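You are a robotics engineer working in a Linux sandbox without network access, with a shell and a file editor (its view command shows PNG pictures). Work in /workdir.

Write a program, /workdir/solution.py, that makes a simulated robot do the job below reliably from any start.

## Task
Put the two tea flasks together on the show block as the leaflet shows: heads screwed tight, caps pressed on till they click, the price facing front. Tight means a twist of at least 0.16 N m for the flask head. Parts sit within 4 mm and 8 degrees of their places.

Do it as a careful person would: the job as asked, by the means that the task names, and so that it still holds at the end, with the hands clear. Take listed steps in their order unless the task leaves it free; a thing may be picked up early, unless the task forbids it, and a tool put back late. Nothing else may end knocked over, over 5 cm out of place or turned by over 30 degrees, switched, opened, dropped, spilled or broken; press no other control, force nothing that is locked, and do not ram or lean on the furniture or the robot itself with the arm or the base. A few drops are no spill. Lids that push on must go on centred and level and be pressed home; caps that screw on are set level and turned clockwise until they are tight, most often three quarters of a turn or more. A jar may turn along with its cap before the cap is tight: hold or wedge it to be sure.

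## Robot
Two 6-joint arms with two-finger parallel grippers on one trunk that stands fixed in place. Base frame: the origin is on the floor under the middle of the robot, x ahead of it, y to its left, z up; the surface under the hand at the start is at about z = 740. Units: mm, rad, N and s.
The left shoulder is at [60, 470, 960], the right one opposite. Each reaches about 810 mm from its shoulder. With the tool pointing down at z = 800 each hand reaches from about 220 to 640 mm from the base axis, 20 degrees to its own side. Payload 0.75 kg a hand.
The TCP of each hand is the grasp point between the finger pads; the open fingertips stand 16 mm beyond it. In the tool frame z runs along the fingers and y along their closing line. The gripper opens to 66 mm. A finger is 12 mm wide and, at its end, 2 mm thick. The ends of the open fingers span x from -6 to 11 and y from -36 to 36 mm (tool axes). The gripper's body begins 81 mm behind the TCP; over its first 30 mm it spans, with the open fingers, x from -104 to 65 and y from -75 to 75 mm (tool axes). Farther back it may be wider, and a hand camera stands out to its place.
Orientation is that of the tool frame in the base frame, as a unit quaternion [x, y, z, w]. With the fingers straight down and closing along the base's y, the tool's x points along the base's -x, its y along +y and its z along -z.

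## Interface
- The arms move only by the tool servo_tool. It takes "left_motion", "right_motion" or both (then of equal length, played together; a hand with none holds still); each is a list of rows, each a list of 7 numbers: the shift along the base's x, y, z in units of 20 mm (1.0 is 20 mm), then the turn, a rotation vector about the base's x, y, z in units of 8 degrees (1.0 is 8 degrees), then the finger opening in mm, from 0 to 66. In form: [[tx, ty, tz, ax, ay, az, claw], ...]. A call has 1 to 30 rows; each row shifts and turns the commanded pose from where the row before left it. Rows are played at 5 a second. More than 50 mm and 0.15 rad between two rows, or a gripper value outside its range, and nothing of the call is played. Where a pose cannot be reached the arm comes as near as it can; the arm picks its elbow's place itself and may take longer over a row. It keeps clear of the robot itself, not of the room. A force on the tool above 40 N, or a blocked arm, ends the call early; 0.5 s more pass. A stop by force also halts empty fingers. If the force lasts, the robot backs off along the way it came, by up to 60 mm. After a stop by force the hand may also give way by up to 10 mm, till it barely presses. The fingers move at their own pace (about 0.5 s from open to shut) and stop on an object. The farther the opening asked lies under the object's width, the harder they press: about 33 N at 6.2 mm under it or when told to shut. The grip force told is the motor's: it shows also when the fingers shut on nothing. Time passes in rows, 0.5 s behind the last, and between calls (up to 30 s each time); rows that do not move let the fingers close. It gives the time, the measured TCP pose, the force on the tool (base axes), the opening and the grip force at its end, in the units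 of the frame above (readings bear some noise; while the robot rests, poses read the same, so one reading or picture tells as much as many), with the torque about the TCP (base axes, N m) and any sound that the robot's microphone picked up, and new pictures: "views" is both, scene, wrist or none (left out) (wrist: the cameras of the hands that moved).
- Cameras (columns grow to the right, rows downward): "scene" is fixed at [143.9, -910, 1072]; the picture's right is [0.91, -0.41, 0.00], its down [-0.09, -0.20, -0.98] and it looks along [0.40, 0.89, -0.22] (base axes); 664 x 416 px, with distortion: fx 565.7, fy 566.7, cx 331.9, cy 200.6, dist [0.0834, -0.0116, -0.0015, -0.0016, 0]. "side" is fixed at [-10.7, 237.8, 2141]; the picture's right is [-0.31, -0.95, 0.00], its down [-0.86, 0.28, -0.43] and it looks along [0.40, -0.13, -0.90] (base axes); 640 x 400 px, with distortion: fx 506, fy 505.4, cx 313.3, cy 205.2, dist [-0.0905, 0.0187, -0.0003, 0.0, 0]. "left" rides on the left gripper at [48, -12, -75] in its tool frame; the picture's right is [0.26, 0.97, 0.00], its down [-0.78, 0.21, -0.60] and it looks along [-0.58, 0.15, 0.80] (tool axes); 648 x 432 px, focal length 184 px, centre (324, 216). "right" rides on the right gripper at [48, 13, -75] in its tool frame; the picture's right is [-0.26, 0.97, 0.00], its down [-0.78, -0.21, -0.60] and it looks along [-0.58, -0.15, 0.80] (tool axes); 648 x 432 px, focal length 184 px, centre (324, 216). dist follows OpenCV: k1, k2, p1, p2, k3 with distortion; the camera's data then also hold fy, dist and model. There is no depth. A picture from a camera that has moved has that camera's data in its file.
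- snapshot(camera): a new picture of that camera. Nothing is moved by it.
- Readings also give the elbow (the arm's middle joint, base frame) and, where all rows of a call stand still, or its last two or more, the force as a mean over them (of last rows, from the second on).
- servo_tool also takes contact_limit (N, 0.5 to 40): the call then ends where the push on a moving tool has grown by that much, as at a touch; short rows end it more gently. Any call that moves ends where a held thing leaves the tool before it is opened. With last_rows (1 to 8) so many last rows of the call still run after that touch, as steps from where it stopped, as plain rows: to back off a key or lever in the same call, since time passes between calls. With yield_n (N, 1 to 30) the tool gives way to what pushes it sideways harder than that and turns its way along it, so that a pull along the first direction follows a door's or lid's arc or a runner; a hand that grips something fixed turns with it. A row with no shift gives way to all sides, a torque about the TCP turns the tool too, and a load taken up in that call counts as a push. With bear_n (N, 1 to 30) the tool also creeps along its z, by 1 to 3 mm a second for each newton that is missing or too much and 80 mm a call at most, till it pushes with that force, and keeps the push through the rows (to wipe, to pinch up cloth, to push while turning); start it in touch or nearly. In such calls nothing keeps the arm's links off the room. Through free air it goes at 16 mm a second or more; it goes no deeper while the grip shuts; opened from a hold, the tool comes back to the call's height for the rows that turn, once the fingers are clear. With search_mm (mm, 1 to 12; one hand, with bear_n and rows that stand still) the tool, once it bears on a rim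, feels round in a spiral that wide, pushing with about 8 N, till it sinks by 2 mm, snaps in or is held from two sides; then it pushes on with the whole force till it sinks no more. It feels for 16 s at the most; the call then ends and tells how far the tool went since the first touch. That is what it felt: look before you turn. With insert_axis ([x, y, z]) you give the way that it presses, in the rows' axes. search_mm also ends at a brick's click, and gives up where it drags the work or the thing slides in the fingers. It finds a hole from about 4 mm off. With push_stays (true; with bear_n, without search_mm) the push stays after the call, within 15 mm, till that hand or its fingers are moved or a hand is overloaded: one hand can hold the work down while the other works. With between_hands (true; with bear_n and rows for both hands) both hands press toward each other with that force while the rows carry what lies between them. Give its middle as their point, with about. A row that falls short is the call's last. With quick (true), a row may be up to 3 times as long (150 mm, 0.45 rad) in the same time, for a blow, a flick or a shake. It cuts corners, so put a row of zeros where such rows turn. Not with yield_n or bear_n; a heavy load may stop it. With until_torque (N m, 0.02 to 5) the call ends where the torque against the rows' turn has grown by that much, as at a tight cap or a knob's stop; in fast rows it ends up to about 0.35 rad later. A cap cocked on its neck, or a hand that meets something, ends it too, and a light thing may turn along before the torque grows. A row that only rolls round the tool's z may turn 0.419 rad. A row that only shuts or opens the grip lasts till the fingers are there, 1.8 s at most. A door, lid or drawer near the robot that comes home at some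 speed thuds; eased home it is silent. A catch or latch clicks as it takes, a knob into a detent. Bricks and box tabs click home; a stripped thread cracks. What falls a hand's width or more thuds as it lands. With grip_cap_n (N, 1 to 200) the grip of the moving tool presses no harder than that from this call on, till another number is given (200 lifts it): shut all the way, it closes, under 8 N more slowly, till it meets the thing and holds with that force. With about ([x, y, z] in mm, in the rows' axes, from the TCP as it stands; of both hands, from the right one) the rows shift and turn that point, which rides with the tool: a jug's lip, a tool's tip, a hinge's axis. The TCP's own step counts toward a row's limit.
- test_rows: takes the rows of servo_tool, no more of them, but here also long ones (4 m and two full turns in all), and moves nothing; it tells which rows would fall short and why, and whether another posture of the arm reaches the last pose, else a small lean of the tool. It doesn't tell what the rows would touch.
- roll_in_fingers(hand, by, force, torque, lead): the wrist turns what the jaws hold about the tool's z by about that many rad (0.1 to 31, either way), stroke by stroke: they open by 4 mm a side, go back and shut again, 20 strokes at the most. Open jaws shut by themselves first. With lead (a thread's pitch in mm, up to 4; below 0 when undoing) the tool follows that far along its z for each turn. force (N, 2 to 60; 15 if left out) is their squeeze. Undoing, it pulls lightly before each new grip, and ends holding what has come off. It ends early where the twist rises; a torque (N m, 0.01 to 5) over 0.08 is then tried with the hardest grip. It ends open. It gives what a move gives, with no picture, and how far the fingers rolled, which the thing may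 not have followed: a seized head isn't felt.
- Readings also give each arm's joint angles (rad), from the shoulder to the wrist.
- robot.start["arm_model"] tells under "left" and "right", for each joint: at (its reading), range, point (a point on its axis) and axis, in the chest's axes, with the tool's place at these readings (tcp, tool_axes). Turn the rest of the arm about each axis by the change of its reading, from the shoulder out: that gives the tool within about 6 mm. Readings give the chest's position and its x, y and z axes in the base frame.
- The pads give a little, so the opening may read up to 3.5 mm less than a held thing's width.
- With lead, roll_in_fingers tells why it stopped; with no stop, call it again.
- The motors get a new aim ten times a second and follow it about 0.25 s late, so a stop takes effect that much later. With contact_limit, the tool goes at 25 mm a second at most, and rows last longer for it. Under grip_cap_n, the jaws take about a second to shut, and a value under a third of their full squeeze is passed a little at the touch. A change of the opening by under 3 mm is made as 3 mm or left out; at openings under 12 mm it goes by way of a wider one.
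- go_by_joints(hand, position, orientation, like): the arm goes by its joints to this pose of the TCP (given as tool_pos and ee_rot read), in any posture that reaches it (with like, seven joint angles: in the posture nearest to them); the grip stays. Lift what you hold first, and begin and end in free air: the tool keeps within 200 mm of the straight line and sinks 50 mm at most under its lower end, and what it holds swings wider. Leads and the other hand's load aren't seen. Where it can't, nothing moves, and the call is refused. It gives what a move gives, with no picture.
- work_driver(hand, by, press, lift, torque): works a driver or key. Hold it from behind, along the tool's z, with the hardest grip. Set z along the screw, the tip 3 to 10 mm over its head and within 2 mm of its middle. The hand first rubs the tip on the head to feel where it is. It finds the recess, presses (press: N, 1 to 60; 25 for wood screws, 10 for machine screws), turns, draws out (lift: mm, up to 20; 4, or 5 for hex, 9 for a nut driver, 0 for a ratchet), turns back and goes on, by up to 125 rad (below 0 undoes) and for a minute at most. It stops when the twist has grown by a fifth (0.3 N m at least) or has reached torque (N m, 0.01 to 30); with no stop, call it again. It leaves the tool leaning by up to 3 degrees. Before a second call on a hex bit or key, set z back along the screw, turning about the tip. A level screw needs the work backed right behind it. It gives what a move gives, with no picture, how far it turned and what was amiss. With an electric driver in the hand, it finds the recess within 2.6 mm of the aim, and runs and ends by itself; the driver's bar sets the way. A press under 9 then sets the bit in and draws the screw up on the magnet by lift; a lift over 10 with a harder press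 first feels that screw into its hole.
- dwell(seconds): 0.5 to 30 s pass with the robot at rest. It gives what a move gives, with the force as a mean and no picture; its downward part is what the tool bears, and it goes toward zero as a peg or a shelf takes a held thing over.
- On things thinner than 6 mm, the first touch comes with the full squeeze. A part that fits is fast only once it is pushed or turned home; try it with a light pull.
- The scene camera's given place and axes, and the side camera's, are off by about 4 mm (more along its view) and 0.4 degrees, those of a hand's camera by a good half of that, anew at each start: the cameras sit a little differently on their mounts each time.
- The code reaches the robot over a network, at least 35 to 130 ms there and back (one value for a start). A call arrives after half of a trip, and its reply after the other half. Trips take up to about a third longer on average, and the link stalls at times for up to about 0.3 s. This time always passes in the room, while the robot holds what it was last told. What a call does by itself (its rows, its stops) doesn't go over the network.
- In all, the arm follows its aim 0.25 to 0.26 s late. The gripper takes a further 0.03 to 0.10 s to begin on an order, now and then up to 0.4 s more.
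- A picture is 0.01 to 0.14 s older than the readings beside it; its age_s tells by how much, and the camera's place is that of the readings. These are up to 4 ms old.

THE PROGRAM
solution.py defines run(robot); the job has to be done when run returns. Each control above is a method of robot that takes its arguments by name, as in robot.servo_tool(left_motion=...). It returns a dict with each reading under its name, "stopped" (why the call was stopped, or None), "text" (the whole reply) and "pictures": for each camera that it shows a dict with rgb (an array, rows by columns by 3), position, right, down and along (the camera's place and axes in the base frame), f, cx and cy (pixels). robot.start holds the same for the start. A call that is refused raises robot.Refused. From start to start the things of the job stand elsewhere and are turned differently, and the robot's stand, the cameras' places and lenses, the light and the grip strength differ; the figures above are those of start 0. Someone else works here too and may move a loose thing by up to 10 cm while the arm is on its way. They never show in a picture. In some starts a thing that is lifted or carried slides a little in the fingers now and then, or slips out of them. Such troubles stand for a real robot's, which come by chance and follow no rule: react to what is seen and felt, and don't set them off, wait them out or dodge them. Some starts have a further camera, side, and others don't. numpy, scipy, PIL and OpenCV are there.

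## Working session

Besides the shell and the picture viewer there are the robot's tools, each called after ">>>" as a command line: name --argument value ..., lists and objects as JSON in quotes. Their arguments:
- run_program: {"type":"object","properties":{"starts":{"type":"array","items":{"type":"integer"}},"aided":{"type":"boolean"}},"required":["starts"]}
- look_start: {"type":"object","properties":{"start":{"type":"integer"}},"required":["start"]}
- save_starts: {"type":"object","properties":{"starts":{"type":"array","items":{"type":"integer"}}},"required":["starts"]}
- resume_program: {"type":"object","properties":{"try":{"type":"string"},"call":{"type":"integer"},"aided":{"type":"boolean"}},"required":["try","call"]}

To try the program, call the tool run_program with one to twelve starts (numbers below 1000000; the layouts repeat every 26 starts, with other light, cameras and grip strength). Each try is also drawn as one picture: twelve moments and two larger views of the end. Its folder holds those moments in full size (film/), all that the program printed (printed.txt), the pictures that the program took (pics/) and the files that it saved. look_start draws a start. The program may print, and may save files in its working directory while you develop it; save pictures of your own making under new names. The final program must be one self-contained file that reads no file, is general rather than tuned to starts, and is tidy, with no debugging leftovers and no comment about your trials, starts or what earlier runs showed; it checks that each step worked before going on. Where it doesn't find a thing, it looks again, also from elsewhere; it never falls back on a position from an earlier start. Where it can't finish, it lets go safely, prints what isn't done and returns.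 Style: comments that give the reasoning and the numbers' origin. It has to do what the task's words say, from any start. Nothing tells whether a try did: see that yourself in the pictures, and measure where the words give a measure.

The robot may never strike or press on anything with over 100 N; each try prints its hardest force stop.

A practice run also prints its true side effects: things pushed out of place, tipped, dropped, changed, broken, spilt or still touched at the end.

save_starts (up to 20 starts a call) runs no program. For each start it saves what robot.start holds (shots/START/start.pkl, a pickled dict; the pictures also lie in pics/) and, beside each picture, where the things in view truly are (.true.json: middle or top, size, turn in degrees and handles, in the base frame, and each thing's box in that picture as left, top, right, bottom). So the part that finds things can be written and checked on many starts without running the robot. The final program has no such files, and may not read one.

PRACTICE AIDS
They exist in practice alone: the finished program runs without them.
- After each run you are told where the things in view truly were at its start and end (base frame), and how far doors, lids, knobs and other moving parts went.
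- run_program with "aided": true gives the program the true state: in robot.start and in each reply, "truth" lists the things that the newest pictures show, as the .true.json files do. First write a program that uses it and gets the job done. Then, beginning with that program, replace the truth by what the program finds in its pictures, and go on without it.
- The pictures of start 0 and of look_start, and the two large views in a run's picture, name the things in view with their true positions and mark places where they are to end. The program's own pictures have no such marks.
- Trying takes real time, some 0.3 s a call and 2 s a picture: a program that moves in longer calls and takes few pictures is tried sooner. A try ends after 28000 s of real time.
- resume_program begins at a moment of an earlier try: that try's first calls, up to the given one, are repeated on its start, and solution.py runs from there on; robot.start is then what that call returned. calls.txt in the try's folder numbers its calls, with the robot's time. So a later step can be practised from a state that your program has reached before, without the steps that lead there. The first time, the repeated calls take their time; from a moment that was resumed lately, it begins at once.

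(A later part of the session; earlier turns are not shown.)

```bash
cd /workdir; awk -F'[][ ]' '$2>=300 && $2<=480' runs/031_start119/dev.txt | cut -c1-230 | head -150
```

```text
[301 546s]  held  0.76/1 gap 38.6 pad [ 2.   0.3 48.8] e-t [-0.9  0.9 -1. ] tilt 1/0 z855
[304 550s]  seated left strainer True 0.78/1 (array([ 0.3, -1. , -0.8]), np.float64(0.1)) bo(1,-1 z760 y27 t0) fl(1,-1 z764 y-31 t0) st(1,-1 z852 y95 t0) ri(2,10 z876 y88 t0)
[304 550s] == right strainer  [] pics 91
[306 556s]  plan right right strainer to [ 16.1 -59.9 851.6] cost 0.6 tilt 40 world tilt 40 az -70 [ 5.3 10.1  9.3 -7.1 13.7 19.1]
[308 563s]  rest right strainer True 0.82/1 e-t [ 0.1  0.  -0.2] tilt 0/0 z748
[310 565s]  rest right strainer True 0.82/1 e-t [-0.1  0.1 -0.3] tilt 0/0 z748
[314 572s]   settle 4 [0.1 0.8 2.4] [ 0.4  0.2 -0.1]
[316 574s]  rest right strainer True 0.76/1 e-t [-0.2  0.4 -0.2] tilt 0/0 z748
[320 582s]   settle 3 [-1.1  0.7  3.3] [-0.1 -0.2 -0.4]
[323 588s]  held  0.79/1 gap 38.6 pad [ 1.9 -0.  44.7] e-t [-0.   0.5 -0.3] tilt 1/1 z802
[323 588s] == right strainer  ['right'] pics 95
[326 599s]  held  0.76/1 gap 38.6 pad [ 2.1 -0.1 44.6] e-t [-1.3 -0.5 -0.2] tilt 1/1 z923
[326 599s]  rest right flask True 0.36/12 e-t [-0.4 -2.2  0. ] tilt 0/0 z764
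[328 602s]  held  0.80/1 gap 38.6 pad [ 2.1 -0.2 44.6] e-t [-1.2 -0.6 -0.5] tilt 0/0 z896
[328 602s]  rest right flask True 0.60/1 e-t [-1.5 -0.9  0. ] tilt 0/0 z764
[332 611s]   settle 4 [1.8 2.  9.6] [ 0.3 -1.1 -0.2]
[332 611s] PRINT Trying again: the right hand does not get to its place.
[332 611s]    from settle:330 < line_up:96 < onto_mate:121 < insert:146 < advance:347 < work:399
[334 615s] == right strainer  ['right'] pics 97
[336 617s]  held  0.79/1 gap 38.6 pad [ 2.3 -0.2 44.6] e-t [-1.  -1.1  0.1] tilt 0/0 z914
[336 617s]  rest right flask True 0.51/1 e-t [-0.6 -1.1  0. ] tilt 0/0 z764
[338 619s]  held  0.80/1 gap 38.6 pad [ 2.3 -0.2 44.6] e-t [-1.  -1.3 -0.3] tilt 0/0 z901
[338 619s]  rest right flask True 0.58/1 e-t [-0.5 -1.1  0. ] tilt 0/0 z764
[340 621s]  held  0.76/1 gap 38.6 pad [ 2.7 -0.2 44.5] e-t [-1.5 -1.  -0.5] tilt 0/0 z886
[342 626s]  held  0.66/10 gap 38.6 pad [ 2.6 -0.2 44.5] e-t [-0.9 -1.  -0.3] tilt 1/1 z859
[345 629s]  seated right strainer True 0.82/1 (array([-0.2, -0.2, -0.6]), np.float64(0.4)) bo(1,0 z760 y170 t0) fl(1,0 z764 y-131 t0) st(1,0 z852 y-154 t0) ri(1,-11 z876 y-91 t0)
[345 629s] == left head  [] pics 102
[347 634s]  plan left left head to [ 15.8  60.2 888. ] cost 3.8 tilt 60 world tilt 60 az -50 [ -0.1  10.4  12.   16.5  -6.9 -11.4]
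[350 646s]  rest left head True 0.76/1 e-t [ 2.1 -1.4 -0.7] tilt 0/0 z748
[352 648s]  rest left head True 0.74/1 e-t [ 1.9 -1.4 -0.6] tilt 0/0 z748
[354 652s]  rest left head True 0.69/1 e-t [ 1.8 -1.2  0.1] tilt 0/0 z748
[356 654s]   settle 1 [-1.2  0.3  0.7] [ 0.2 -0.1 -0.2]
[359 658s]  held  0.71/1 gap 50.5 pad [ 1.1 -0.1 13.4] e-t [ 0.9 -0.4 -1.2] tilt 1/1 z775
[359 658s] == left head  ['left'] pics 106
[362 666s]  held  0.70/1 gap 50.5 pad [ 1.1 -0.  13.4] e-t [-0.4 -0.7 -0.7] tilt 0/0 z926
[362 666s]  rest left flask True 0.70/0 e-t [1.  1.1 0. ] tilt 0/0 z764
[364 668s]  held  0.70/1 gap 50.5 pad [ 1.  -0.1 13.4] e-t [-1.  -0.8 -0.6] tilt 1/1 z901
[364 668s]  rest left flask True 0.70/0 e-t [ 3.4 -2.1  0. ] tilt 0/0 z764
[366 673s]   settle 2 [-0.  -0.1  1.2] [-0.   0.1  0.2]
[367 673s]  held  0.67/1 gap 50.5 pad [ 1.3  0.  13.4] e-t [-0.8 -0.9 -0.5] tilt 0/0 z907
[367 673s]  rest left flask True 0.67/0 e-t [ 3.  -2.2  0. ] tilt 0/0 z764
[369 675s]  held  0.72/1 gap 50.5 pad [ 1.1 -0.2 13.4] e-t [-0.8 -0.9 -0.6] tilt 0/0 z902
[372 681s]  held  0.72/1 gap 50.5 pad [ 1.1 -0.1 13.4] e-t [-0.9 -1.3 -0.7] tilt 0/0 z902
[375 686s]  held  0.71/1 gap 50.5 pad [ 1.  -0.1 13.4] e-t [-0.6 -1.1 -0.6] tilt 1/1 z893
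[377 688s]  held  0.71/1 gap 50.5 pad [ 1.1 -0.1 13.4] e-t [-1.  -1.7 -0.4] tilt 0/0 z894
[380 693s]  held  0.71/1 gap 50.5 pad [ 1.  -0.1 13.4] e-t [-0.8 -1.6 -0.7] tilt 1/1 z893
[383 698s]  held  0.68/1 gap 50.5 pad [ 1.1 -0.1 13.3] e-t [-0.6 -0.9 -0.7] tilt 2/2 z888
[386 704s]  seated left head False 0.72/7 (array([-4.4,  1.1, -0.6]), np.float64(0.2)) bo(-0,-1 z760 y27 t0) fl(-0,-1 z764 y-31 t0) st(-1,-0 z852 y94 t0) ri(-0,10 z876 y83 t0) he(-0,-1 z888 y-70 t0)
[386 704s] PRINT Trying again: the left head does not sit right.
[386 704s]    from insert:151 < advance:347 < work:399
[390 713s] == left head  [] pics 116
[390 713s]  plan right left head to [ 19.5  56.8 888. ] cost 3.6 tilt 60 world tilt 60 az 30 [ 7.5  9.8  8.3 -6.1  3.3  6.5]
[392 719s]  rest left head True 0.70/1 e-t [-0.5 -0.2 -0.2] tilt 0/0 z888
[394 721s]  rest left head True 0.67/1 e-t [-0.7 -0.  -0.1] tilt 0/0 z888
[396 724s]  rest left head True 0.63/3 e-t [4.2 0.9 0.7] tilt 0/0 z888
[400 729s]  held  0.62/10 gap 50.2 pad [ 2.7  0.1 14.9] e-t [ 0.5  0.8 -0.9] tilt 3/1 z904
[400 729s] == left head  ['right'] pics 120
[402 731s]  held  0.61/10 gap 50.2 pad [ 4.4 -0.2 14.5] e-t [-1.1  0.1 -0.4] tilt 6/3 z921
[402 731s]  rest left flask True 0.61/0 e-t [ -1.4  -0.1 -34. ] tilt 0/3 z797
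[404 733s]  held  0.62/10 gap 50.2 pad [ 3.7 -0.  15.1] e-t [ 0.1  0.2 -1. ] tilt 6/4 z908
[404 733s]  rest left flask True 0.62/0 e-t [  0.3   0.7 -22. ] tilt 0/4 z783
[408 746s]   settle 4 [-0.3  0.1 -0.9] [ 0.3  0.5 -0.2]
[409 746s]  held  0.61/10 gap 50.2 pad [ 4.8 -0.5 15.1] e-t [-0.9 -0.3 -1.1] tilt 2/3 z908
[409 746s]  rest left flask True 0.61/0 e-t [ -0.8   0.4 -21. ] tilt 0/3 z784
[411 751s]   settle 2 [ 0.1  0.  -1.4] [ 0.2  0.6 -0.4]
[412 751s]  held  0.64/10 gap 50.2 pad [ 4.8 -0.7 15.2] e-t [-1.3  0.6 -0.8] tilt 1/1 z909
[412 751s]  rest left flask True 0.64/0 e-t [  0.3  -0.1 -22. ] tilt 0/1 z785
[416 758s]   settle 4 [-0.9 -0.2 -0.9] [ 0.3  0.2 -0. ]
[418 761s]  held  0.64/10 gap 50.2 pad [ 4.2 -0.1 14.8] e-t [-0.4  0.2 -0.6] tilt 0/1 z909
[421 767s]  held  0.61/10 gap 50.2 pad [ 5.1 -0.4 15.1] e-t [-1.2  0.4 -0.6] tilt 1/1 z909
[424 773s]  held  0.66/10 gap 50.2 pad [ 4.6 -0.1 14.8] e-t [-0.7 -0.1 -0.3] tilt 1/1 z909
[426 775s]  held  0.64/10 gap 50.2 pad [ 4.6 -0.1 14.8] e-t [-1.3  0.1 -0.7] tilt 2/2 z921
[426 775s]  rest left flask True 0.64/0 e-t [ -0.9   4.  -34. ] tilt 0/2 z797
[428 777s]  held  0.66/10 gap 50.2 pad [ 4.8  0.1 14.9] e-t [-1.  -0.7 -0.2] tilt 1/0 z910
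[428 777s]  rest left flask True 0.66/0 e-t [  1.7   2.4 -22. ] tilt 0/0 z786
[429 780s]   settle 1 [-0.5  0.2 -1.5] [0.1 0.4 0.1]
[430 780s]  held  0.66/1 gap 50.2 pad [ 4.6  0.  14.8] e-t [-1.1 -0.3 -0.5] tilt 0/1 z909
[430 780s]  rest left flask True 0.66/0 e-t [ -0.7   0.2 -22. ] tilt 0/1 z785
[432 783s]  held  0.74/1 gap 50.2 pad [ 4.8  0.  14.8] e-t [-0.6  0.  -0.8] tilt 0/0 z909
[435 789s]  held  0.73/1 gap 50.2 pad [ 5.   0.  14.7] e-t [-0.5 -0.1 -0.5] tilt 0/0 z910
[438 795s]  held  0.72/1 gap 50.2 pad [ 5.   0.  14.6] e-t [-1.1  0.2 -0.4] tilt 0/1 z909
[440 797s]  held  0.72/1 gap 50.2 pad [ 5.1  0.  14.6] e-t [-1.   0.4 -0.5] tilt 1/1 z916
[440 797s]  rest left flask True 0.72/0 e-t [  0.5   0.8 -29. ] tilt 0/1 z792
[442 799s]  held  0.72/1 gap 49.8 pad [ 5.1 -0.  14.6] e-t [-0.7 -0.4 -0.5] tilt 0/0 z910
[442 799s]  rest left flask True 0.72/0 e-t [ -2.3  -2.  -22. ] tilt 0/0 z786
[444 801s]  held  0.75/1 gap 50.2 pad [ 5.2  0.  14.5] e-t [-0.7  0.1 -0.5] tilt 0/0 z910
[447 807s]  held  0.75/1 gap 50.2 pad [ 5.3  0.  14.5] e-t [-0.8 -0.  -0.5] tilt 0/0 z910
[450 813s]  held  0.75/1 gap 49.8 pad [ 5.4  0.  14.4] e-t [-1.3 -0.3 -0.5] tilt 0/0 z910
[451 815s] PRINT Trying again: the left head does not go in.
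[451 815s]    from insert:147 < advance:347 < work:399
[452 816s] == left head  ['right'] pics 138
[454 820s]  held  0.76/1 gap 49.8 pad [ 5.6  0.2 14.5] e-t [-1.5 -0.4 -0.9] tilt 1/1 z924
[454 820s]  rest left flask True 0.76/0 e-t [ -3.2   3.2 -36. ] tilt 0/1 z800
[456 822s]  held  0.75/1 gap 49.8 pad [ 5.5  0.1 14.4] e-t [-1.  -0.4 -0.7] tilt 0/0 z910
[456 822s]  rest left flask True 0.75/0 e-t [ -2.4   3.2 -22. ] tilt 0/0 z786
[457 826s]   settle 1 [ 0.5 -0.2 -1.4] [-0.  -0.1 -0. ]
[458 826s]  held  0.75/1 gap 49.8 pad [ 5.4  0.  14.4] e-t [-0.7 -0.7 -0.7] tilt 0/0 z910
[458 826s]  rest left flask True 0.75/0 e-t [  0.2   0.5 -22. ] tilt 0/0 z786
[460 830s]   settle 2 [-0.2 -0.1 -1.5] [-0.4  0.2  0.3]
[461 830s]  held  0.75/1 gap 49.8 pad [ 5.5  0.  14.4] e-t [-0.6 -0.7 -0.8] tilt 0/0 z910
[461 830s]  rest left flask True 0.75/0 e-t [ -0.    0.1 -22. ] tilt 0/0 z786
[463 835s]   settle 2 [-0.4 -0.3 -0.6] [ 0.5 -0.   0.2]
[465 838s]  held  0.78/1 gap 49.8 pad [ 5.6 -0.  14.5] e-t [-0.9 -0.  -1.4] tilt 0/0 z909
[468 844s]  held  0.76/1 gap 49.8 pad [ 5.6  0.  14.3] e-t [-0.9 -0.4 -1.2] tilt 1/1 z909
[471 850s]  held  0.79/1 gap 49.8 pad [ 5.7  0.  14.3] e-t [-0.6 -0.5 -1.3] tilt 1/1 z909
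[473 851s]  held  0.78/1 gap 49.8 pad [ 5.7  0.1 14.3] e-t [-1.1 -0.6 -1.9] tilt 1/1 z920
[473 851s]  rest left flask True 0.78/0 e-t [  0.5   0.4 -33. ] tilt 0/1 z796
[475 853s]  held  0.79/1 gap 49.8 pad [ 5.6  0.  14.4] e-t [-0.6 -0.6 -1. ] tilt 2/1 z909
[475 853s]  rest left flask True 0.79/0 e-t [  1.1   0.8 -22. ] tilt 0/1 z785
[477 856s]  held  0.80/1 gap 50.2 pad [ 5.3  0.1 13.9] e-t [-0.8 -0.4 -1.1] tilt 1/2 z909
[480 862s]  held  0.79/1 gap 50.2 pad [ 5.3  0.1 13.8] e-t [-0.6 -1.  -0.8] tilt 1/2 z908
```

```bash
cd /workdir; awk -F'[][ ]' '$2>=425 && $2<=520' runs/031_start128/dev.txt | cut -c1-230 | head -70; grep -h "does not sit" runs/0[23]*/dev.txt | grep PRINT | wc -l; grep -B1 "does not sit" runs/0[23]*/dev.txt | grep seated | cut -c1-260
```

```text
[426 712s]  stroke 23 press 0 -> 23 sunk 4.5 F 20 bo(1,-0 z760 y56 t0) fl(1,-1 z764 y-114 t0) st(1,-2 z852 y40 t0) ri(1,10 z876 y91 t0) he(1,-1 z883 y75 t0)
[427 712s]  rest left head True 0.63/1 e-t [-0.7 -0.6 -0.2] tilt 0/0 z883
[430 716s]  block 0.74 [-0.6 -1.  -0. ] -0.21262953194540013 [(array([  0.5,   0. , 760. ]), -90.0)]
[430 716s]  inspect left [-93.2  65.4 154.1] 0.76
[430 716s]  rest left head True 0.68/1 e-t [ 0.1 -1.3 -0.2] tilt 0/0 z883
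[430 716s]  loop True 0.57/5 e-t [-1.  -2.1 -0.7] tilt 0/0 yaw 91/91 z876
[430 716s] == right head  [] pics 124
[432 721s]  plan right right head to [ 17.4 -59.8 888. ] cost 2.0 tilt 45 world tilt 45 az -50 [ 4.6 10.3 10.7 -8.8 10.4 17.9]
[434 728s]  rest right head True 0.74/1 e-t [ 0.4 -0.9  0.1] tilt 0/0 z748
[436 730s]  rest right head True 0.73/1 e-t [ 0.3 -1.   0.3] tilt 0/0 z748
[438 733s]  rest right head True 0.71/1 e-t [-0.  -0.8  0.6] tilt 0/0 z748
[442 738s]  held  0.69/1 gap 50.5 pad [ 0.2  0.1 15.5] e-t [-0.1 -0.7 -0.8] tilt 1/1 z772
[442 738s] == right head  ['right'] pics 128
[445 749s]  held  0.67/1 gap 50.5 pad [ 0.5  0.1 15.3] e-t [-0.1 -1.9 -0.7] tilt 0/1 z927
[445 749s]  rest right flask True 0.67/0 e-t [ 0.9 -1.1  0. ] tilt 0/0 z764
[447 752s]  held  0.67/1 gap 50.5 pad [ 1.  -0.  14.7] e-t [-1.4 -2.6 -0.4] tilt 1/1 z907
[447 752s]  rest right flask True 0.67/0 e-t [ 0.8 -1.5  0. ] tilt 0/0 z764
[449 754s]  held  0.71/1 gap 50.5 pad [ 1.1  0.  14.5] e-t [-1.1 -2.4 -0. ] tilt 2/1 z894
[451 756s]  held  0.72/1 gap 50.5 pad [ 0.9 -0.  14.5] e-t [-0.6 -3.  -0.5] tilt 1/2 z892
[454 761s]  held  0.66/1 gap 50.4 pad [ 1.2 -0.1 14.4] e-t [-1.6 -3.4  0.4] tilt 1/2 z888
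[457 765s]  seated right head False 0.74/1 (array([-2.3, -2.9, -0.3]), np.float64(0.3)) bo(-0,-1 z760 y-69 t0) fl(-0,-1 z764 y-79 t0) st(1,0 z852 y57 t0) ri(1,-11 z876 y-86 t0) he(-0,-1 z888 y1 t0)
[457 765s] PRINT Trying again: the right head does not sit right.
[457 765s]    from insert:151 < advance:347 < work:399
[461 774s] == right head  [] pics 134
[461 774s]  plan right right head to [ 17.3 -60.5 888. ] cost 0.5 tilt 45 world tilt 45 az 50 [ 6.7  8.4  9.5  2.7  5.7 -3.8]
[463 778s]  rest right head True 0.75/1 e-t [-0.9 -2.6 -0. ] tilt 0/0 z888
[465 780s]  rest right head True 0.75/1 e-t [-1.1 -2.7  0.1] tilt 0/0 z888
[466 782s]   settle 1 [ 0.1 -0.2  1.9] [ 0.1 -0.3  0. ]
[468 784s]  rest right head True 0.67/1 e-t [-1.1 -2.6 -0.2] tilt 0/0 z888
[472 789s]  held  0.69/1 gap 50.7 pad [ 1.9 -0.  15.2] e-t [-2.1 -3.   0.5] tilt 1/0 z902
[472 789s] == right head  ['right'] pics 138
[474 790s]  held  0.70/1 gap 50.7 pad [ 1.9 -0.  15.1] e-t [-1.8 -3.   0.4] tilt 0/1 z923
[474 790s]  rest right flask True 0.70/0 e-t [  0.5  -0.8 -36. ] tilt 0/1 z799
[476 792s]  held  0.69/1 gap 50.7 pad [ 1.9 -0.1 15.2] e-t [-1.7 -3.1  0.5] tilt 1/1 z904
[476 792s]  rest right flask True 0.69/0 e-t [ -0.9  -2.1 -16. ] tilt 0/1 z780
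[478 794s]  held  0.68/1 gap 50.7 pad [ 1.7 -0.  15.7] e-t [-1.6 -3.2 -0.8] tilt 2/1 z891
[480 796s]  held  0.68/1 gap 50.7 pad [ 1.8 -0.  15.6] e-t [-2.1 -3.3 -0.5] tilt 1/1 z888
[483 800s]  seated right head True 0.76/1 (array([-2.2, -1. , -0.1]), np.float64(0.0)) bo(1,1 z760 y-68 t0) fl(1,2 z764 y-79 t0) st(2,2 z852 y57 t0) ri(2,-9 z876 y-86 t0) he(1,2 z888 y1 t0)
[483 800s] == right head placed [] pics 143
[483 800s]  stance (array([80. , 41.2, 60. ]), array([  5.1,   9.2,  11.8, -11.9,  -7.8,   9.2]))
[483 800s]  stance (array([80. , 41.2, 26. ]), array([ 6.1,  8.3, 13.7, -6. , -5.6,  4.6]))
[485 807s]  rest right head True 0.73/1 e-t [-3.2 -3.4  0.3] tilt 0/0 z888
[486 808s]   settle 1 [-1.9  0.3 -1.4] [ 0.5 -0.5  0.2]
[489 814s]   settle 2 [-0.4 -1.2 -0.7] [ 1.  -0.5 -0.2]
[494 822s]  stroke 60 press 14 -> 60 sunk 0.0 F 20 bo(1,1 z760 y-69 t0) fl(1,1 z764 y-82 t0) st(2,2 z852 y55 t0) ri(1,-9 z876 y-88 t0) he(1,1 z887 y-59 t0)
[495 822s]  rest right head True 0.76/1 e-t [-2.1 -3.2 -0.2] tilt 0/0 z887
[498 828s]   settle 2 [-1.3 -0.2  0.1] [ 0.1 -0.3  0.1]
[503 837s]  stroke 60 press 14 -> 60 sunk 0.5 F 22 bo(1,2 z760 y-69 t0) fl(1,2 z764 y-83 t0) st(2,2 z852 y53 t0) ri(2,-8 z876 y-88 t0) he(1,2 z887 y-117 t0)
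[504 837s]  rest right head True 0.78/1 e-t [-1.7 -3.3  0.3] tilt 0/0 z887
[510 849s]  stroke 60 press 14 -> 60 sunk 1.0 F 22 bo(1,1 z760 y-69 t0) fl(1,2 z764 y-86 t0) st(2,2 z852 y51 t0) ri(2,-9 z876 y-91 t0) he(1,2 z886 y-177 t0)
[511 849s]  rest right head True 0.76/1 e-t [-1.3 -3.1 -0.2] tilt 0/0 z886
[517 861s]  stroke 60 press 14 -> 60 sunk 1.5 F 21 bo(1,1 z760 y-69 t0) fl(2,2 z764 y-87 t0) st(3,2 z852 y49 t0) ri(2,-9 z876 y-92 t0) he(2,2 z886 y124 t0)
[518 861s]  rest right head True 0.77/1 e-t [-2.1 -3.  -0.7] tilt 0/0 z886
16
runs/027_start41/dev.txt-[428 739s]  seated right strainer False 0.29/12 (array([ 1.6,  5. , -0.3]), np.float64(1.9)) bo(1,0 z760 y-179 t0) st(-5,1 z756 y100 t54)
runs/028_start57/dev.txt-[548 1000s]  seated left head False 0.73/1 (array([ 1.6, -2.2, -4.9]), np.float64(0.6)) bo(1,-2 z760 y120 t0) fl(1,-1 z764 y-85 t0) st(-0,-1 z852 y-12 t0) ri(-2,9 z876 y107 t0) he(1,-1 z884 y154 t0)
runs/028_start57/dev.txt-[586 1061s]  seated left head False 0.76/1 (array([ 1.9, -2. , -5. ]), np.float64(0.4)) bo(1,-1 z760 y119 t0) fl(1,-1 z764 y-65 t0) st(-0,-2 z852 y8 t0) ri(-6,7 z876 y127 t0) he(1,-1 z884 y174 t0)
runs/028_start57/dev.txt-[695 1235s]  seated left head False 0.55/12 (array([-2.8, -3.9, -3.3]), np.float64(2.6)) bo(2,-3 z760 y112 t0) fl(1,-3 z764 y-24 t0) st(2,-3 z852 y51 t0) ri(-9,-0 z876 y169 t0) he(1,-2 z884 y-144 t0)
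runs/028_start58/dev.txt-[719 1214s]  seated right head False 0.72/1 (array([ 1.3,  0.2, -4.2]), np.float64(0.3)) bo(2,0 z760 y158 t0) fl(2,0 z764 y150 t0) st(2,-1 z852 y-87 t0) ri(-9,1 z876 y172 t0) he(2,0 z884 y-38 t0)
runs/028_start58/dev.txt-[749 1257s]  seated right head False 0.72/1 (array([ 1.1,  1.3, -3.8]), np.float64(0.1)) bo(1,1 z760 y157 t0) fl(1,2 z764 y171 t0) st(2,1 z852 y-66 t0) ri(-9,-1 z876 y-167 t0) he(1,2 z884 y-17 t0)
runs/028_start58/dev.txt-[774 1291s]  seated right head False 0.70/1 (array([ 0.5,  1.3, -4. ]), np.float64(0.2)) bo(1,1 z760 y157 t0) fl(1,1 z764 y172 t0) st(2,1 z852 y-65 t0) ri(-8,-2 z876 y-166 t0) he(1,1 z884 y-16 t0)
runs/028_start58/dev.txt-[803 1331s]  seated right head False 0.75/1 (array([ 1.9,  0.3, -3.3]), np.float64(0.1)) bo(2,2 z760 y157 t0) fl(2,2 z764 y172 t0) st(3,1 z852 y-66 t0) ri(-7,-1 z876 y-166 t0) he(2,2 z884 y-16 t0)
runs/028_start58/dev.txt-[834 1374s]  seated right head False 0.74/1 (array([ 1. ,  0.4, -3.8]), np.float64(0.4)) bo(2,1 z760 y156 t0) fl(2,0 z764 y172 t0) st(3,0 z852 y-65 t0) ri(-8,-3 z876 y-166 t0) he(2,0 z884 y-16 t0)
runs/028_start58/dev.txt-[861 1408s]  seated right head False 0.68/1 (array([ 0.5,  0.2, -3.7]), np.float64(0.1)) bo(2,1 z760 y157 t0) fl(1,0 z764 y172 t0) st(1,1 z852 y-65 t0) ri(-10,-2 z876 y-165 t0) he(1,0 z884 y-16 t0)
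runs/028_start58/dev.txt-[890 1450s]  seated right head False 0.73/1 (array([ 1.2,  1.2, -3.7]), np.float64(0.2)) bo(1,2 z760 y158 t0) fl(1,2 z764 y173 t0) st(2,1 z852 y-65 t0) ri(-9,0 z876 y-164 t0) he(1,2 z884 y-15 t0)
runs/028_start58/dev.txt-[920 1492s]  seated right head False 0.76/1 (array([ 0.9, -0.3, -3.4]), np.float64(0.4)) bo(1,1 z760 y158 t0) fl(1,1 z764 y173 t0) st(2,1 z852 y-64 t0) ri(-9,-1 z876 y-165 t0) he(1,1 z884 y-15 t0)
runs/030_start84/dev.txt-[752 1248s]  seated price sign False 0.31/12 (array([-4.8,  3.1, -1. ]), np.float64(1.8)) si(1,14 z772 y-87 t90)
runs/030_start89/dev.txt-[517 867s]  seated right head False 0.76/1 (array([-0.5, -4. ,  1.1]), np.float64(0.2)) bo(1,1 z760 y-99 t0) fl(1,0 z764 y-142 t0) st(2,0 z852 y25 t0) ri(3,-11 z876 y-85 t0) he(1,0 z888 y-7 t0)
runs/031_start119/dev.txt-[386 704s]  seated left head False 0.72/7 (array([-4.4,  1.1, -0.6]), np.float64(0.2)) bo(-0,-1 z760 y27 t0) fl(-0,-1 z764 y-31 t0) st(-1,-0 z852 y94 t0) ri(-0,10 z876 y83 t0) he(-0,-1 z888 y-70 t0)
runs/031_start128/dev.txt-[457 765s]  seated right head False 0.74/1 (array([-2.3, -2.9, -0.3]), np.float64(0.3)) bo(-0,-1 z760 y-69 t0) fl(-0,-1 z764 y-79 t0) st(1,0 z852 y57 t0) ri(1,-11 z876 y-86 t0) he(-0,-1 z888 y1 t0)
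```

```bash
cd /workdir; python3 tmp/fm.py 031_start119 362 386 5; cat tmp/fm.py; cat tmp/dev.py | head -60
```

```text
import sys,glob,cv2,numpy as np
# fm.py run first last [cols]: montage of logged fits
a=sys.argv;fs=[f for f in sorted(glob.glob(glob.glob(f'/workdir/runs/{a[1]}*')[0]+'/fits/*.jpg')) if int(a[2])<=int(f.split('/')[-1][:4])<=int(a[3])]
cols=int(a[4]) if len(a)>4 else 4;W=330
m=np.zeros((W*((len(fs)+cols-1)//cols),W*cols,3),np.uint8)
for k,f in enumerate(fs):
    i=cv2.imread(f);s=W/max(i.shape);i=cv2.resize(i,None,fx=s,fy=s,interpolation=cv2.INTER_AREA)[:W,:W];m[k//cols*W:k//cols*W+i.shape[0],k%cols*W:k%cols*W+i.shape[1]]=i
cv2.imwrite('/workdir/tmp/m.png',m)
import glob,pickle,time,sys,json
for _f in sorted(glob.glob('/workdir/src/[a-z]_*.py')): exec(compile(open(_f).read(),_f,'exec'))
np.set_printoptions(precision=2,suppress=True,linewidth=170)
def load(s): return pickle.load(open(f'/workdir/shots/{s}/start.pkl','rb'))
def truth(s):
    th={}
    for f in glob.glob(f'/workdir/shots/{s}/pics/*.true.json'):
        for t in json.load(open(f))['things']: th[(t['name'],tuple(t['centre']))]=t
    return list(th.values())
def show(pic,bodies=(),others=(),sc=1,crop=None,rot180=None,text='',gain=None,about=None,w=80):
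    im=pic.rgb[...,::-1]; gain=gain or 200/np.percentile(im,97)
    im=cv2.resize(np.clip(255*(im*gain/255)**.8,0,255).astype(np.uint8),None,fx=sc,fy=sc,interpolation=cv2.INTER_CUBIC)
    if len(bodies):
        e=Edges(pic,bodies,others,3); s=e.support()
        for (u,v),k in zip(e.uv,s): cv2.circle(im,(int((u+.5)*sc),int((v+.5)*sc)),1 if sc>1.9 else 0,(255,0,255) if k>.3 else (0,0,255),-1)
    if about is not None:
        u,v=pic.project(np.array(about,float)).clip(w,pic.size-w).astype(int); crop=(u-w,v-w,u+w,v+w)
    if crop: im=im[int(crop[1]*sc):int(crop[3]*sc),int(crop[0]*sc):int(crop[2]*sc)]
    if rot180 is None: rot180=pic.dist is None
    im=(im[::-1,::-1] if rot180 else im).copy()
    cv2.putText(im,str(text),(3,14),0,.45,(0,255,255)); return im
def grid(ims,cols,f='/workdir/tmp/m.png'):
    H=max(i.shape[0] for i in ims);W=max(i.shape[1] for i in ims)
    m=np.zeros((H*((len(ims)+cols-1)//cols),W*cols,3),np.uint8)
    for k,i in enumerate(ims): m[k//cols*H:k//cols*H+i.shape[0],k%cols*W:k%cols*W+i.shape[1]]=i
    cv2.imwrite(f,m)
def toolpose(r,h): return pose(r[h+'_tool_pos'],Rotation.from_quat(r[h+'_ee_rot']).as_matrix())
def run_pic(run,n):
    d=glob.glob(f'/workdir/runs/{run}*')[0]
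    ns=[int(l.split()[0]) for l in open(d+'/calls.txt') if 'snapshot' in l]
    fs=sorted([f for f in glob.glob(d+'/pics/*.png') if not f.split('/')[-1].startswith('000')],key=lambda f:int(f.split('/')[-1].split('_')[0]))
    f=fs[ns.index(n)-len(ns)]; j=json.load(open(f[:-4]+'.json')); j['rgb']=cv2.imread(f)[...,::-1]
    return j
```

View /workdir/tmp/m.png

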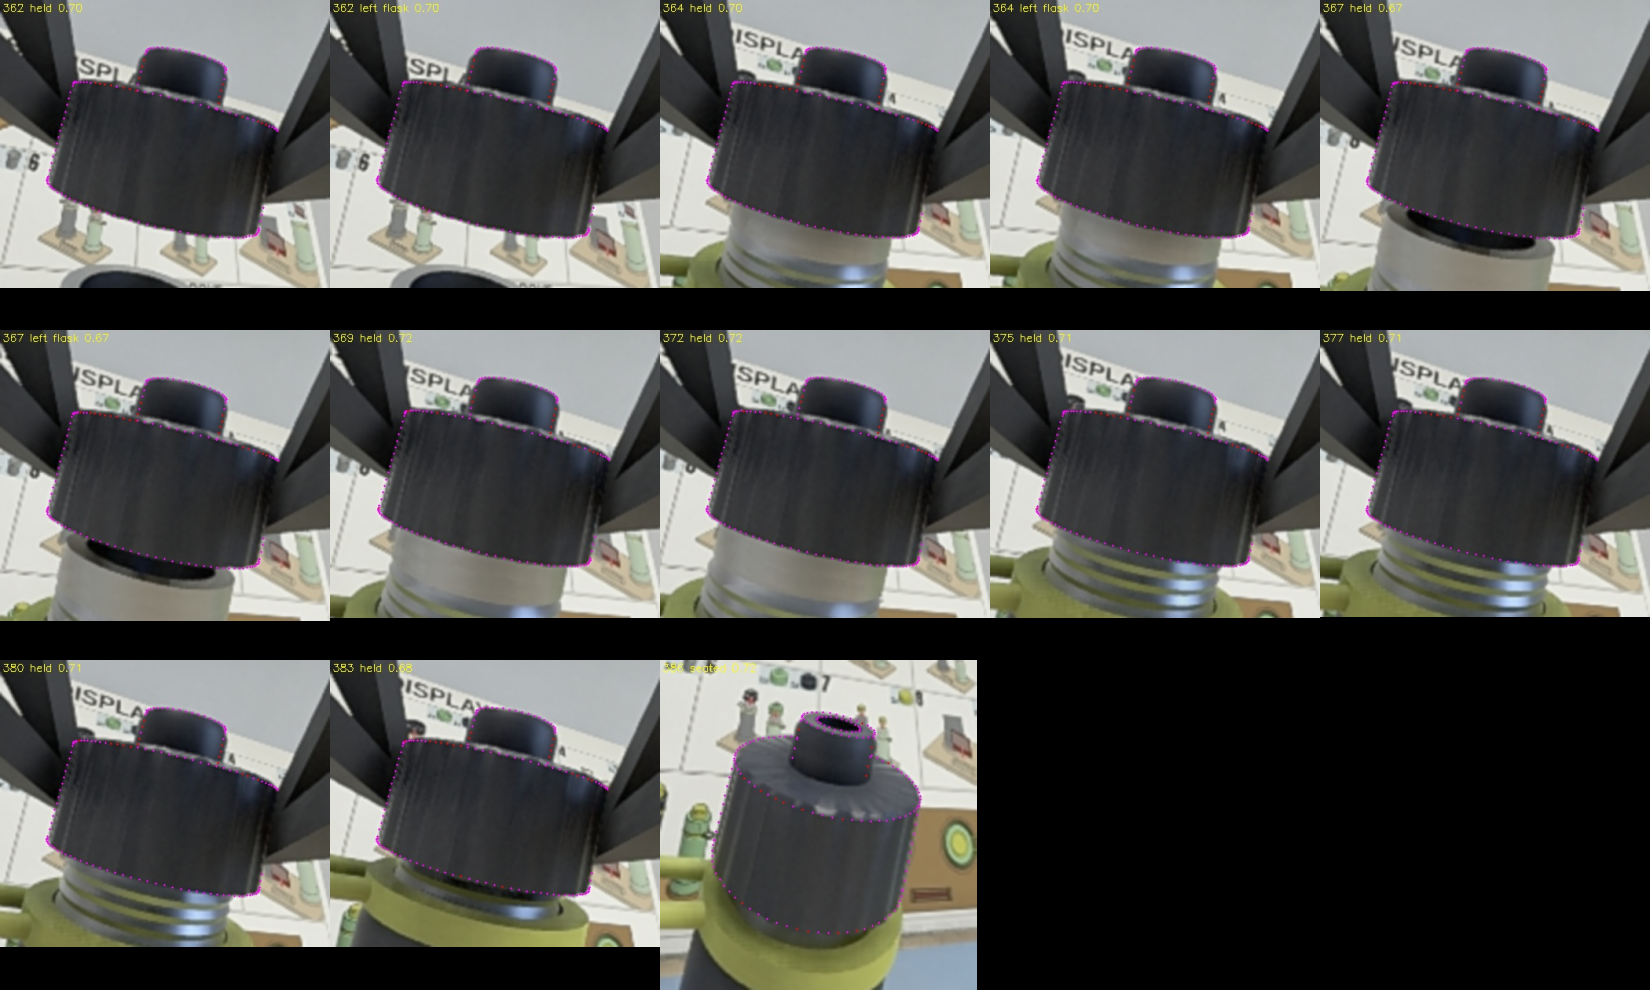

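```bash
cd /workdir; awk -F'[][ ]' '$2>=70 && $2<=135' runs/031_start84/dev.txt | cut -c1-230 | head -60; cat tmp/t51.py; python3 tmp/fm.py 031_start84 83 100 4
```

```text
[70 115s]  held  0.77/1 gap 58.3 pad [ 1.4 -0.  21.7] e-t [-1.6 -0.8 -0.9] tilt 0/0 z762
[73 119s]  seated right boot True 0.76/1 (array([-0.1,  0.3, -0.4]), np.float64(0.6)) bo(1,1 z760 y-80 t0)
[73 119s] == left flask  [] pics 26
[75 125s]  plan left left flask to [ 14.6  59.9 764. ] cost 0.0 tilt 25 world tilt 25 az -20 [-3.6  8.  11.8 -0.1  7.  -0.2]
[77 129s]  rest left flask True 0.67/1 e-t [-0.9  0.3 -0.2] tilt 1/0 z748
[79 131s]  rest left flask True 0.70/1 e-t [-0.5  0.2 -0.6] tilt 1/0 z748
[81 136s]  rest left flask True 0.76/1 e-t [-0.8  0.2 -0.6] tilt 1/0 z748
[84 139s]   settle 2 [-0.2  0.6  0.4] [ 0.1 -0.1  0.3]
[87 144s]  held  0.50/150 gap 50.6 pad [ 3.2  0.3 69.2] e-t [-1.3  0.9 23. ] tilt 2/1 z757
[87 144s] == left flask  ['left'] pics 30
[89 149s]   look 0.35 [0. 0. 0.]
[89 149s]  held  0.53/150 gap 50.6 pad [ 1.1 -0.2 80.3] e-t [-1.   0.5 11.3] tilt 6/2 z786
[89 149s]  rest left boot False 0.34/12 e-t [20.1 42.9 -7.1] tilt 0/14 z757
[91 156s]   look 0.46 [-0.1 -0.3 -0.1]
[91 156s]  block 0.27 [0. 0. 0.] 0.0 [(array([-17.5, -39. , 760. ]), -87.0)]
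[91 156s]  inspect right [-165.5 -183.5  173.3] 0.78
[91 156s]  rest left boot False 0.34/12 e-t [20.1 42.9 -7.1] tilt 0/14 z757
[93 161s] PRINT Trying again: the left boot is not in its place.
[93 161s]    from check_placed:48 < line_up:89 < onto_mate:121 < insert:146 < advance:347 < work:399
[94 162s] == left boot  ['left'] pics 32
[96 168s]  held  0.56/60 gap 50.6 pad [ 0.9 -0.7 92.8] e-t [ 1.9 -0.6 -0. ] tilt 2/3 z751
[99 175s] == left boot  [] pics 33
[101 179s]  seated left boot False 0.00/12 False 
[101 179s]  spot left boot False 0.00/0 
[103 182s]  seated left boot False 0.00/12 False 
[103 182s]  spot left boot False 0.00/0 
[105 187s]  seated left boot False 0.05/12 (array([-4. ,  1.8, -0.6]), np.float64(1.4)) 
[105 187s]  spot left boot True 0.75/1 e-t [ 0.4 -0.6 -1.6] tilt 0/0 z760
[105 187s] == left boot  [] pics 36
[105 187s]  plan left left boot to [ 15.6  60.1 760. ] cost 1.0 tilt 25 world tilt 25 az -30 [-6.8  9.7  9.8  0.8  7.3 -2.2]
[107 193s]   look 0.29 [0. 0. 0.]
[107 193s]  rest left boot True 0.73/1 e-t [-0.3  0.1 -0.7] tilt 0/0 z760
[109 195s]   look 0.29 [0. 0. 0.]
[109 195s]  rest left boot True 0.73/1 e-t [-0.3 -0.2 -0.5] tilt 0/0 z760
[111 196s]   look 0.28 [0. 0. 0.]
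[111 196s]  rest left boot True 0.73/1 e-t [-0.4  0.3 -0.4] tilt 0/0 z760
[115 202s]   look 0.28 [0. 0. 0.]
[115 202s]  held  0.73/1 gap 57.6 pad [-0.   0.  21.8] e-t [-0.3  0.8 -0.3] tilt 1/0 z783
[115 202s] == left boot  ['left'] pics 40
[117 203s]   look 0.29 [0. 0. 0.]
[117 203s]  held  0.73/1 gap 57.6 pad [-0.   0.  21.8] e-t [-0.4  0.1 -0.3] tilt 0/1 z791
[119 206s]   look 0.33 [0. 0. 0.]
[119 206s]  held  0.74/1 gap 57.6 pad [-0.   0.  21.8] e-t [-0.4  0.5 -0.9] tilt 0/1 z772
[121 208s]   look 0.33 [0. 0. 0.]
[121 208s]  held  0.75/1 gap 57.6 pad [-0.   0.  21.8] e-t [-0.9  0.3 -0.8] tilt 1/0 z768
[124 213s]   look 0.31 [0. 0. 0.]
[124 213s]  held  0.75/1 gap 57.6 pad [-0.   0.  21.8] e-t [-0.8  0.  -0.5] tilt 1/1 z767
[127 219s]   look 0.32 [0. 0. 0.]
[127 219s]  held  0.75/1 gap 57.6 pad [-0.   0.  21.6] e-t [-0.8  0.3 -0.5] tilt 0/1 z767
[129 220s]   look 0.31 [0. 0. 0.]
[129 220s]  held  0.73/1 gap 57.6 pad [ 0.   0.  21.5] e-t [-1.   0.5 -0. ] tilt 1/2 z782
[131 222s]   look 0.30 [0. 0. 0.]
[131 222s]  held  0.74/1 gap 57.6 pad [ 0.   0.  21.6] e-t [-1.1  0.4 -0.9] tilt 0/1 z774
[135 231s]   settle 4 [-0.7  0.  -1. ] [0.  0.2 0.3]
exec(open('/workdir/tmp/t50.py').read().split("def case")[0])
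import os
def err3(job,part,T=None):
    c=apply(part.T if T is None else T,part.kind.height/2*EZ+(10.5*EX if part.kind is RING else 0))
    o=[np.array(t['centre'])-job.KIT for t in job.truth if NAMES.get(t['name']) is part.kind]
    return (c-min(o,key=lambda p:np.linalg.norm(p-c)))
def case(a):
    run,ck,ns=a;job=job_at(run,ck);arm=next(x for x in job.arms.values() if x.held);part=arm.held;mate=job.mate(part);out=[]
    for n in ns:
        job.goto(n);p=job.look(arm)
        try: job.check_held(arm,p)
        except Trouble: continue
        job.things();fw=unit((part.middle-p.eye)*[1,1,0]);A=np.array([fw,np.cross(EZ,fw)*arm.side,EZ])
        stack=[x for x in job.parts.values() if x.placed and x.side==part.side];res=[A@err3(job,part)]
        for sel in ([mate],[x for x in stack if x.kind is RING],[x for x in stack if x.kind is STRAINER]):
            if not sel: res.append([np.nan]*3);continue
            f=Fit([p],sel,job.things(*sel),mate.middle,freedom((2.5,2.5,0.7)),((8,True),(3,False)))
            res.append(A@err3(job,sel[0],f.move@sel[0].T))
        job.confirm(mate,p);res.append(A@err3(job,mate))
        out.append((run[-3:],n,np.array(res),p.support,np.arccos(-arm.tool()[2,2])/DEG))
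    return out
def cases(kind,runs='030'):
    cs=[]
    for f in sorted(glob.glob(f'/workdir/runs/{runs}*/dev.txt')):
        cur=None
        for l in open(f):
            n=int(l[1:].split()[0]) if l[0]=='[' else 0
            if re.search(r"== (left|right) "+kind+r" +\['",l): cur=(f.split('/')[-2],n,[]);cs.append(cur)
            elif '==' in l: cur=None
            elif cur and ' rest ' in l and n not in cur[2]: cur[2].append(n)
    return [c for c in cs if c[2] and os.path.exists(f'/workdir/runs/{c[0]}/log.pkl')]
if __name__=='__main__' and 't51' in sys.argv[0]:
  np.set_printoptions(precision=1,suppress=True,linewidth=200)
  for kind in sys.argv[1:]:
    R=[o for o in Pool(2).map(case,cases(kind)) if o]
    if len(sys.argv)==2:
        for o in R: x=o[-1];print(x[0],x[1],*x[2],f'{x[3]:.2f} {x[4]:.0f}')
    A=np.array([o[-1][2] for o in R]);print(kind,'held mate ring strainer confirm\n mean',*np.nanmedian(A,0),'\n std ',*np.nanstd(A,0))
    D=A[:,:1]-A[:,1:];print(' rel mean',*np.nanmedian(D,0),'\n rel std ',*np.nanstd(D,0))
```

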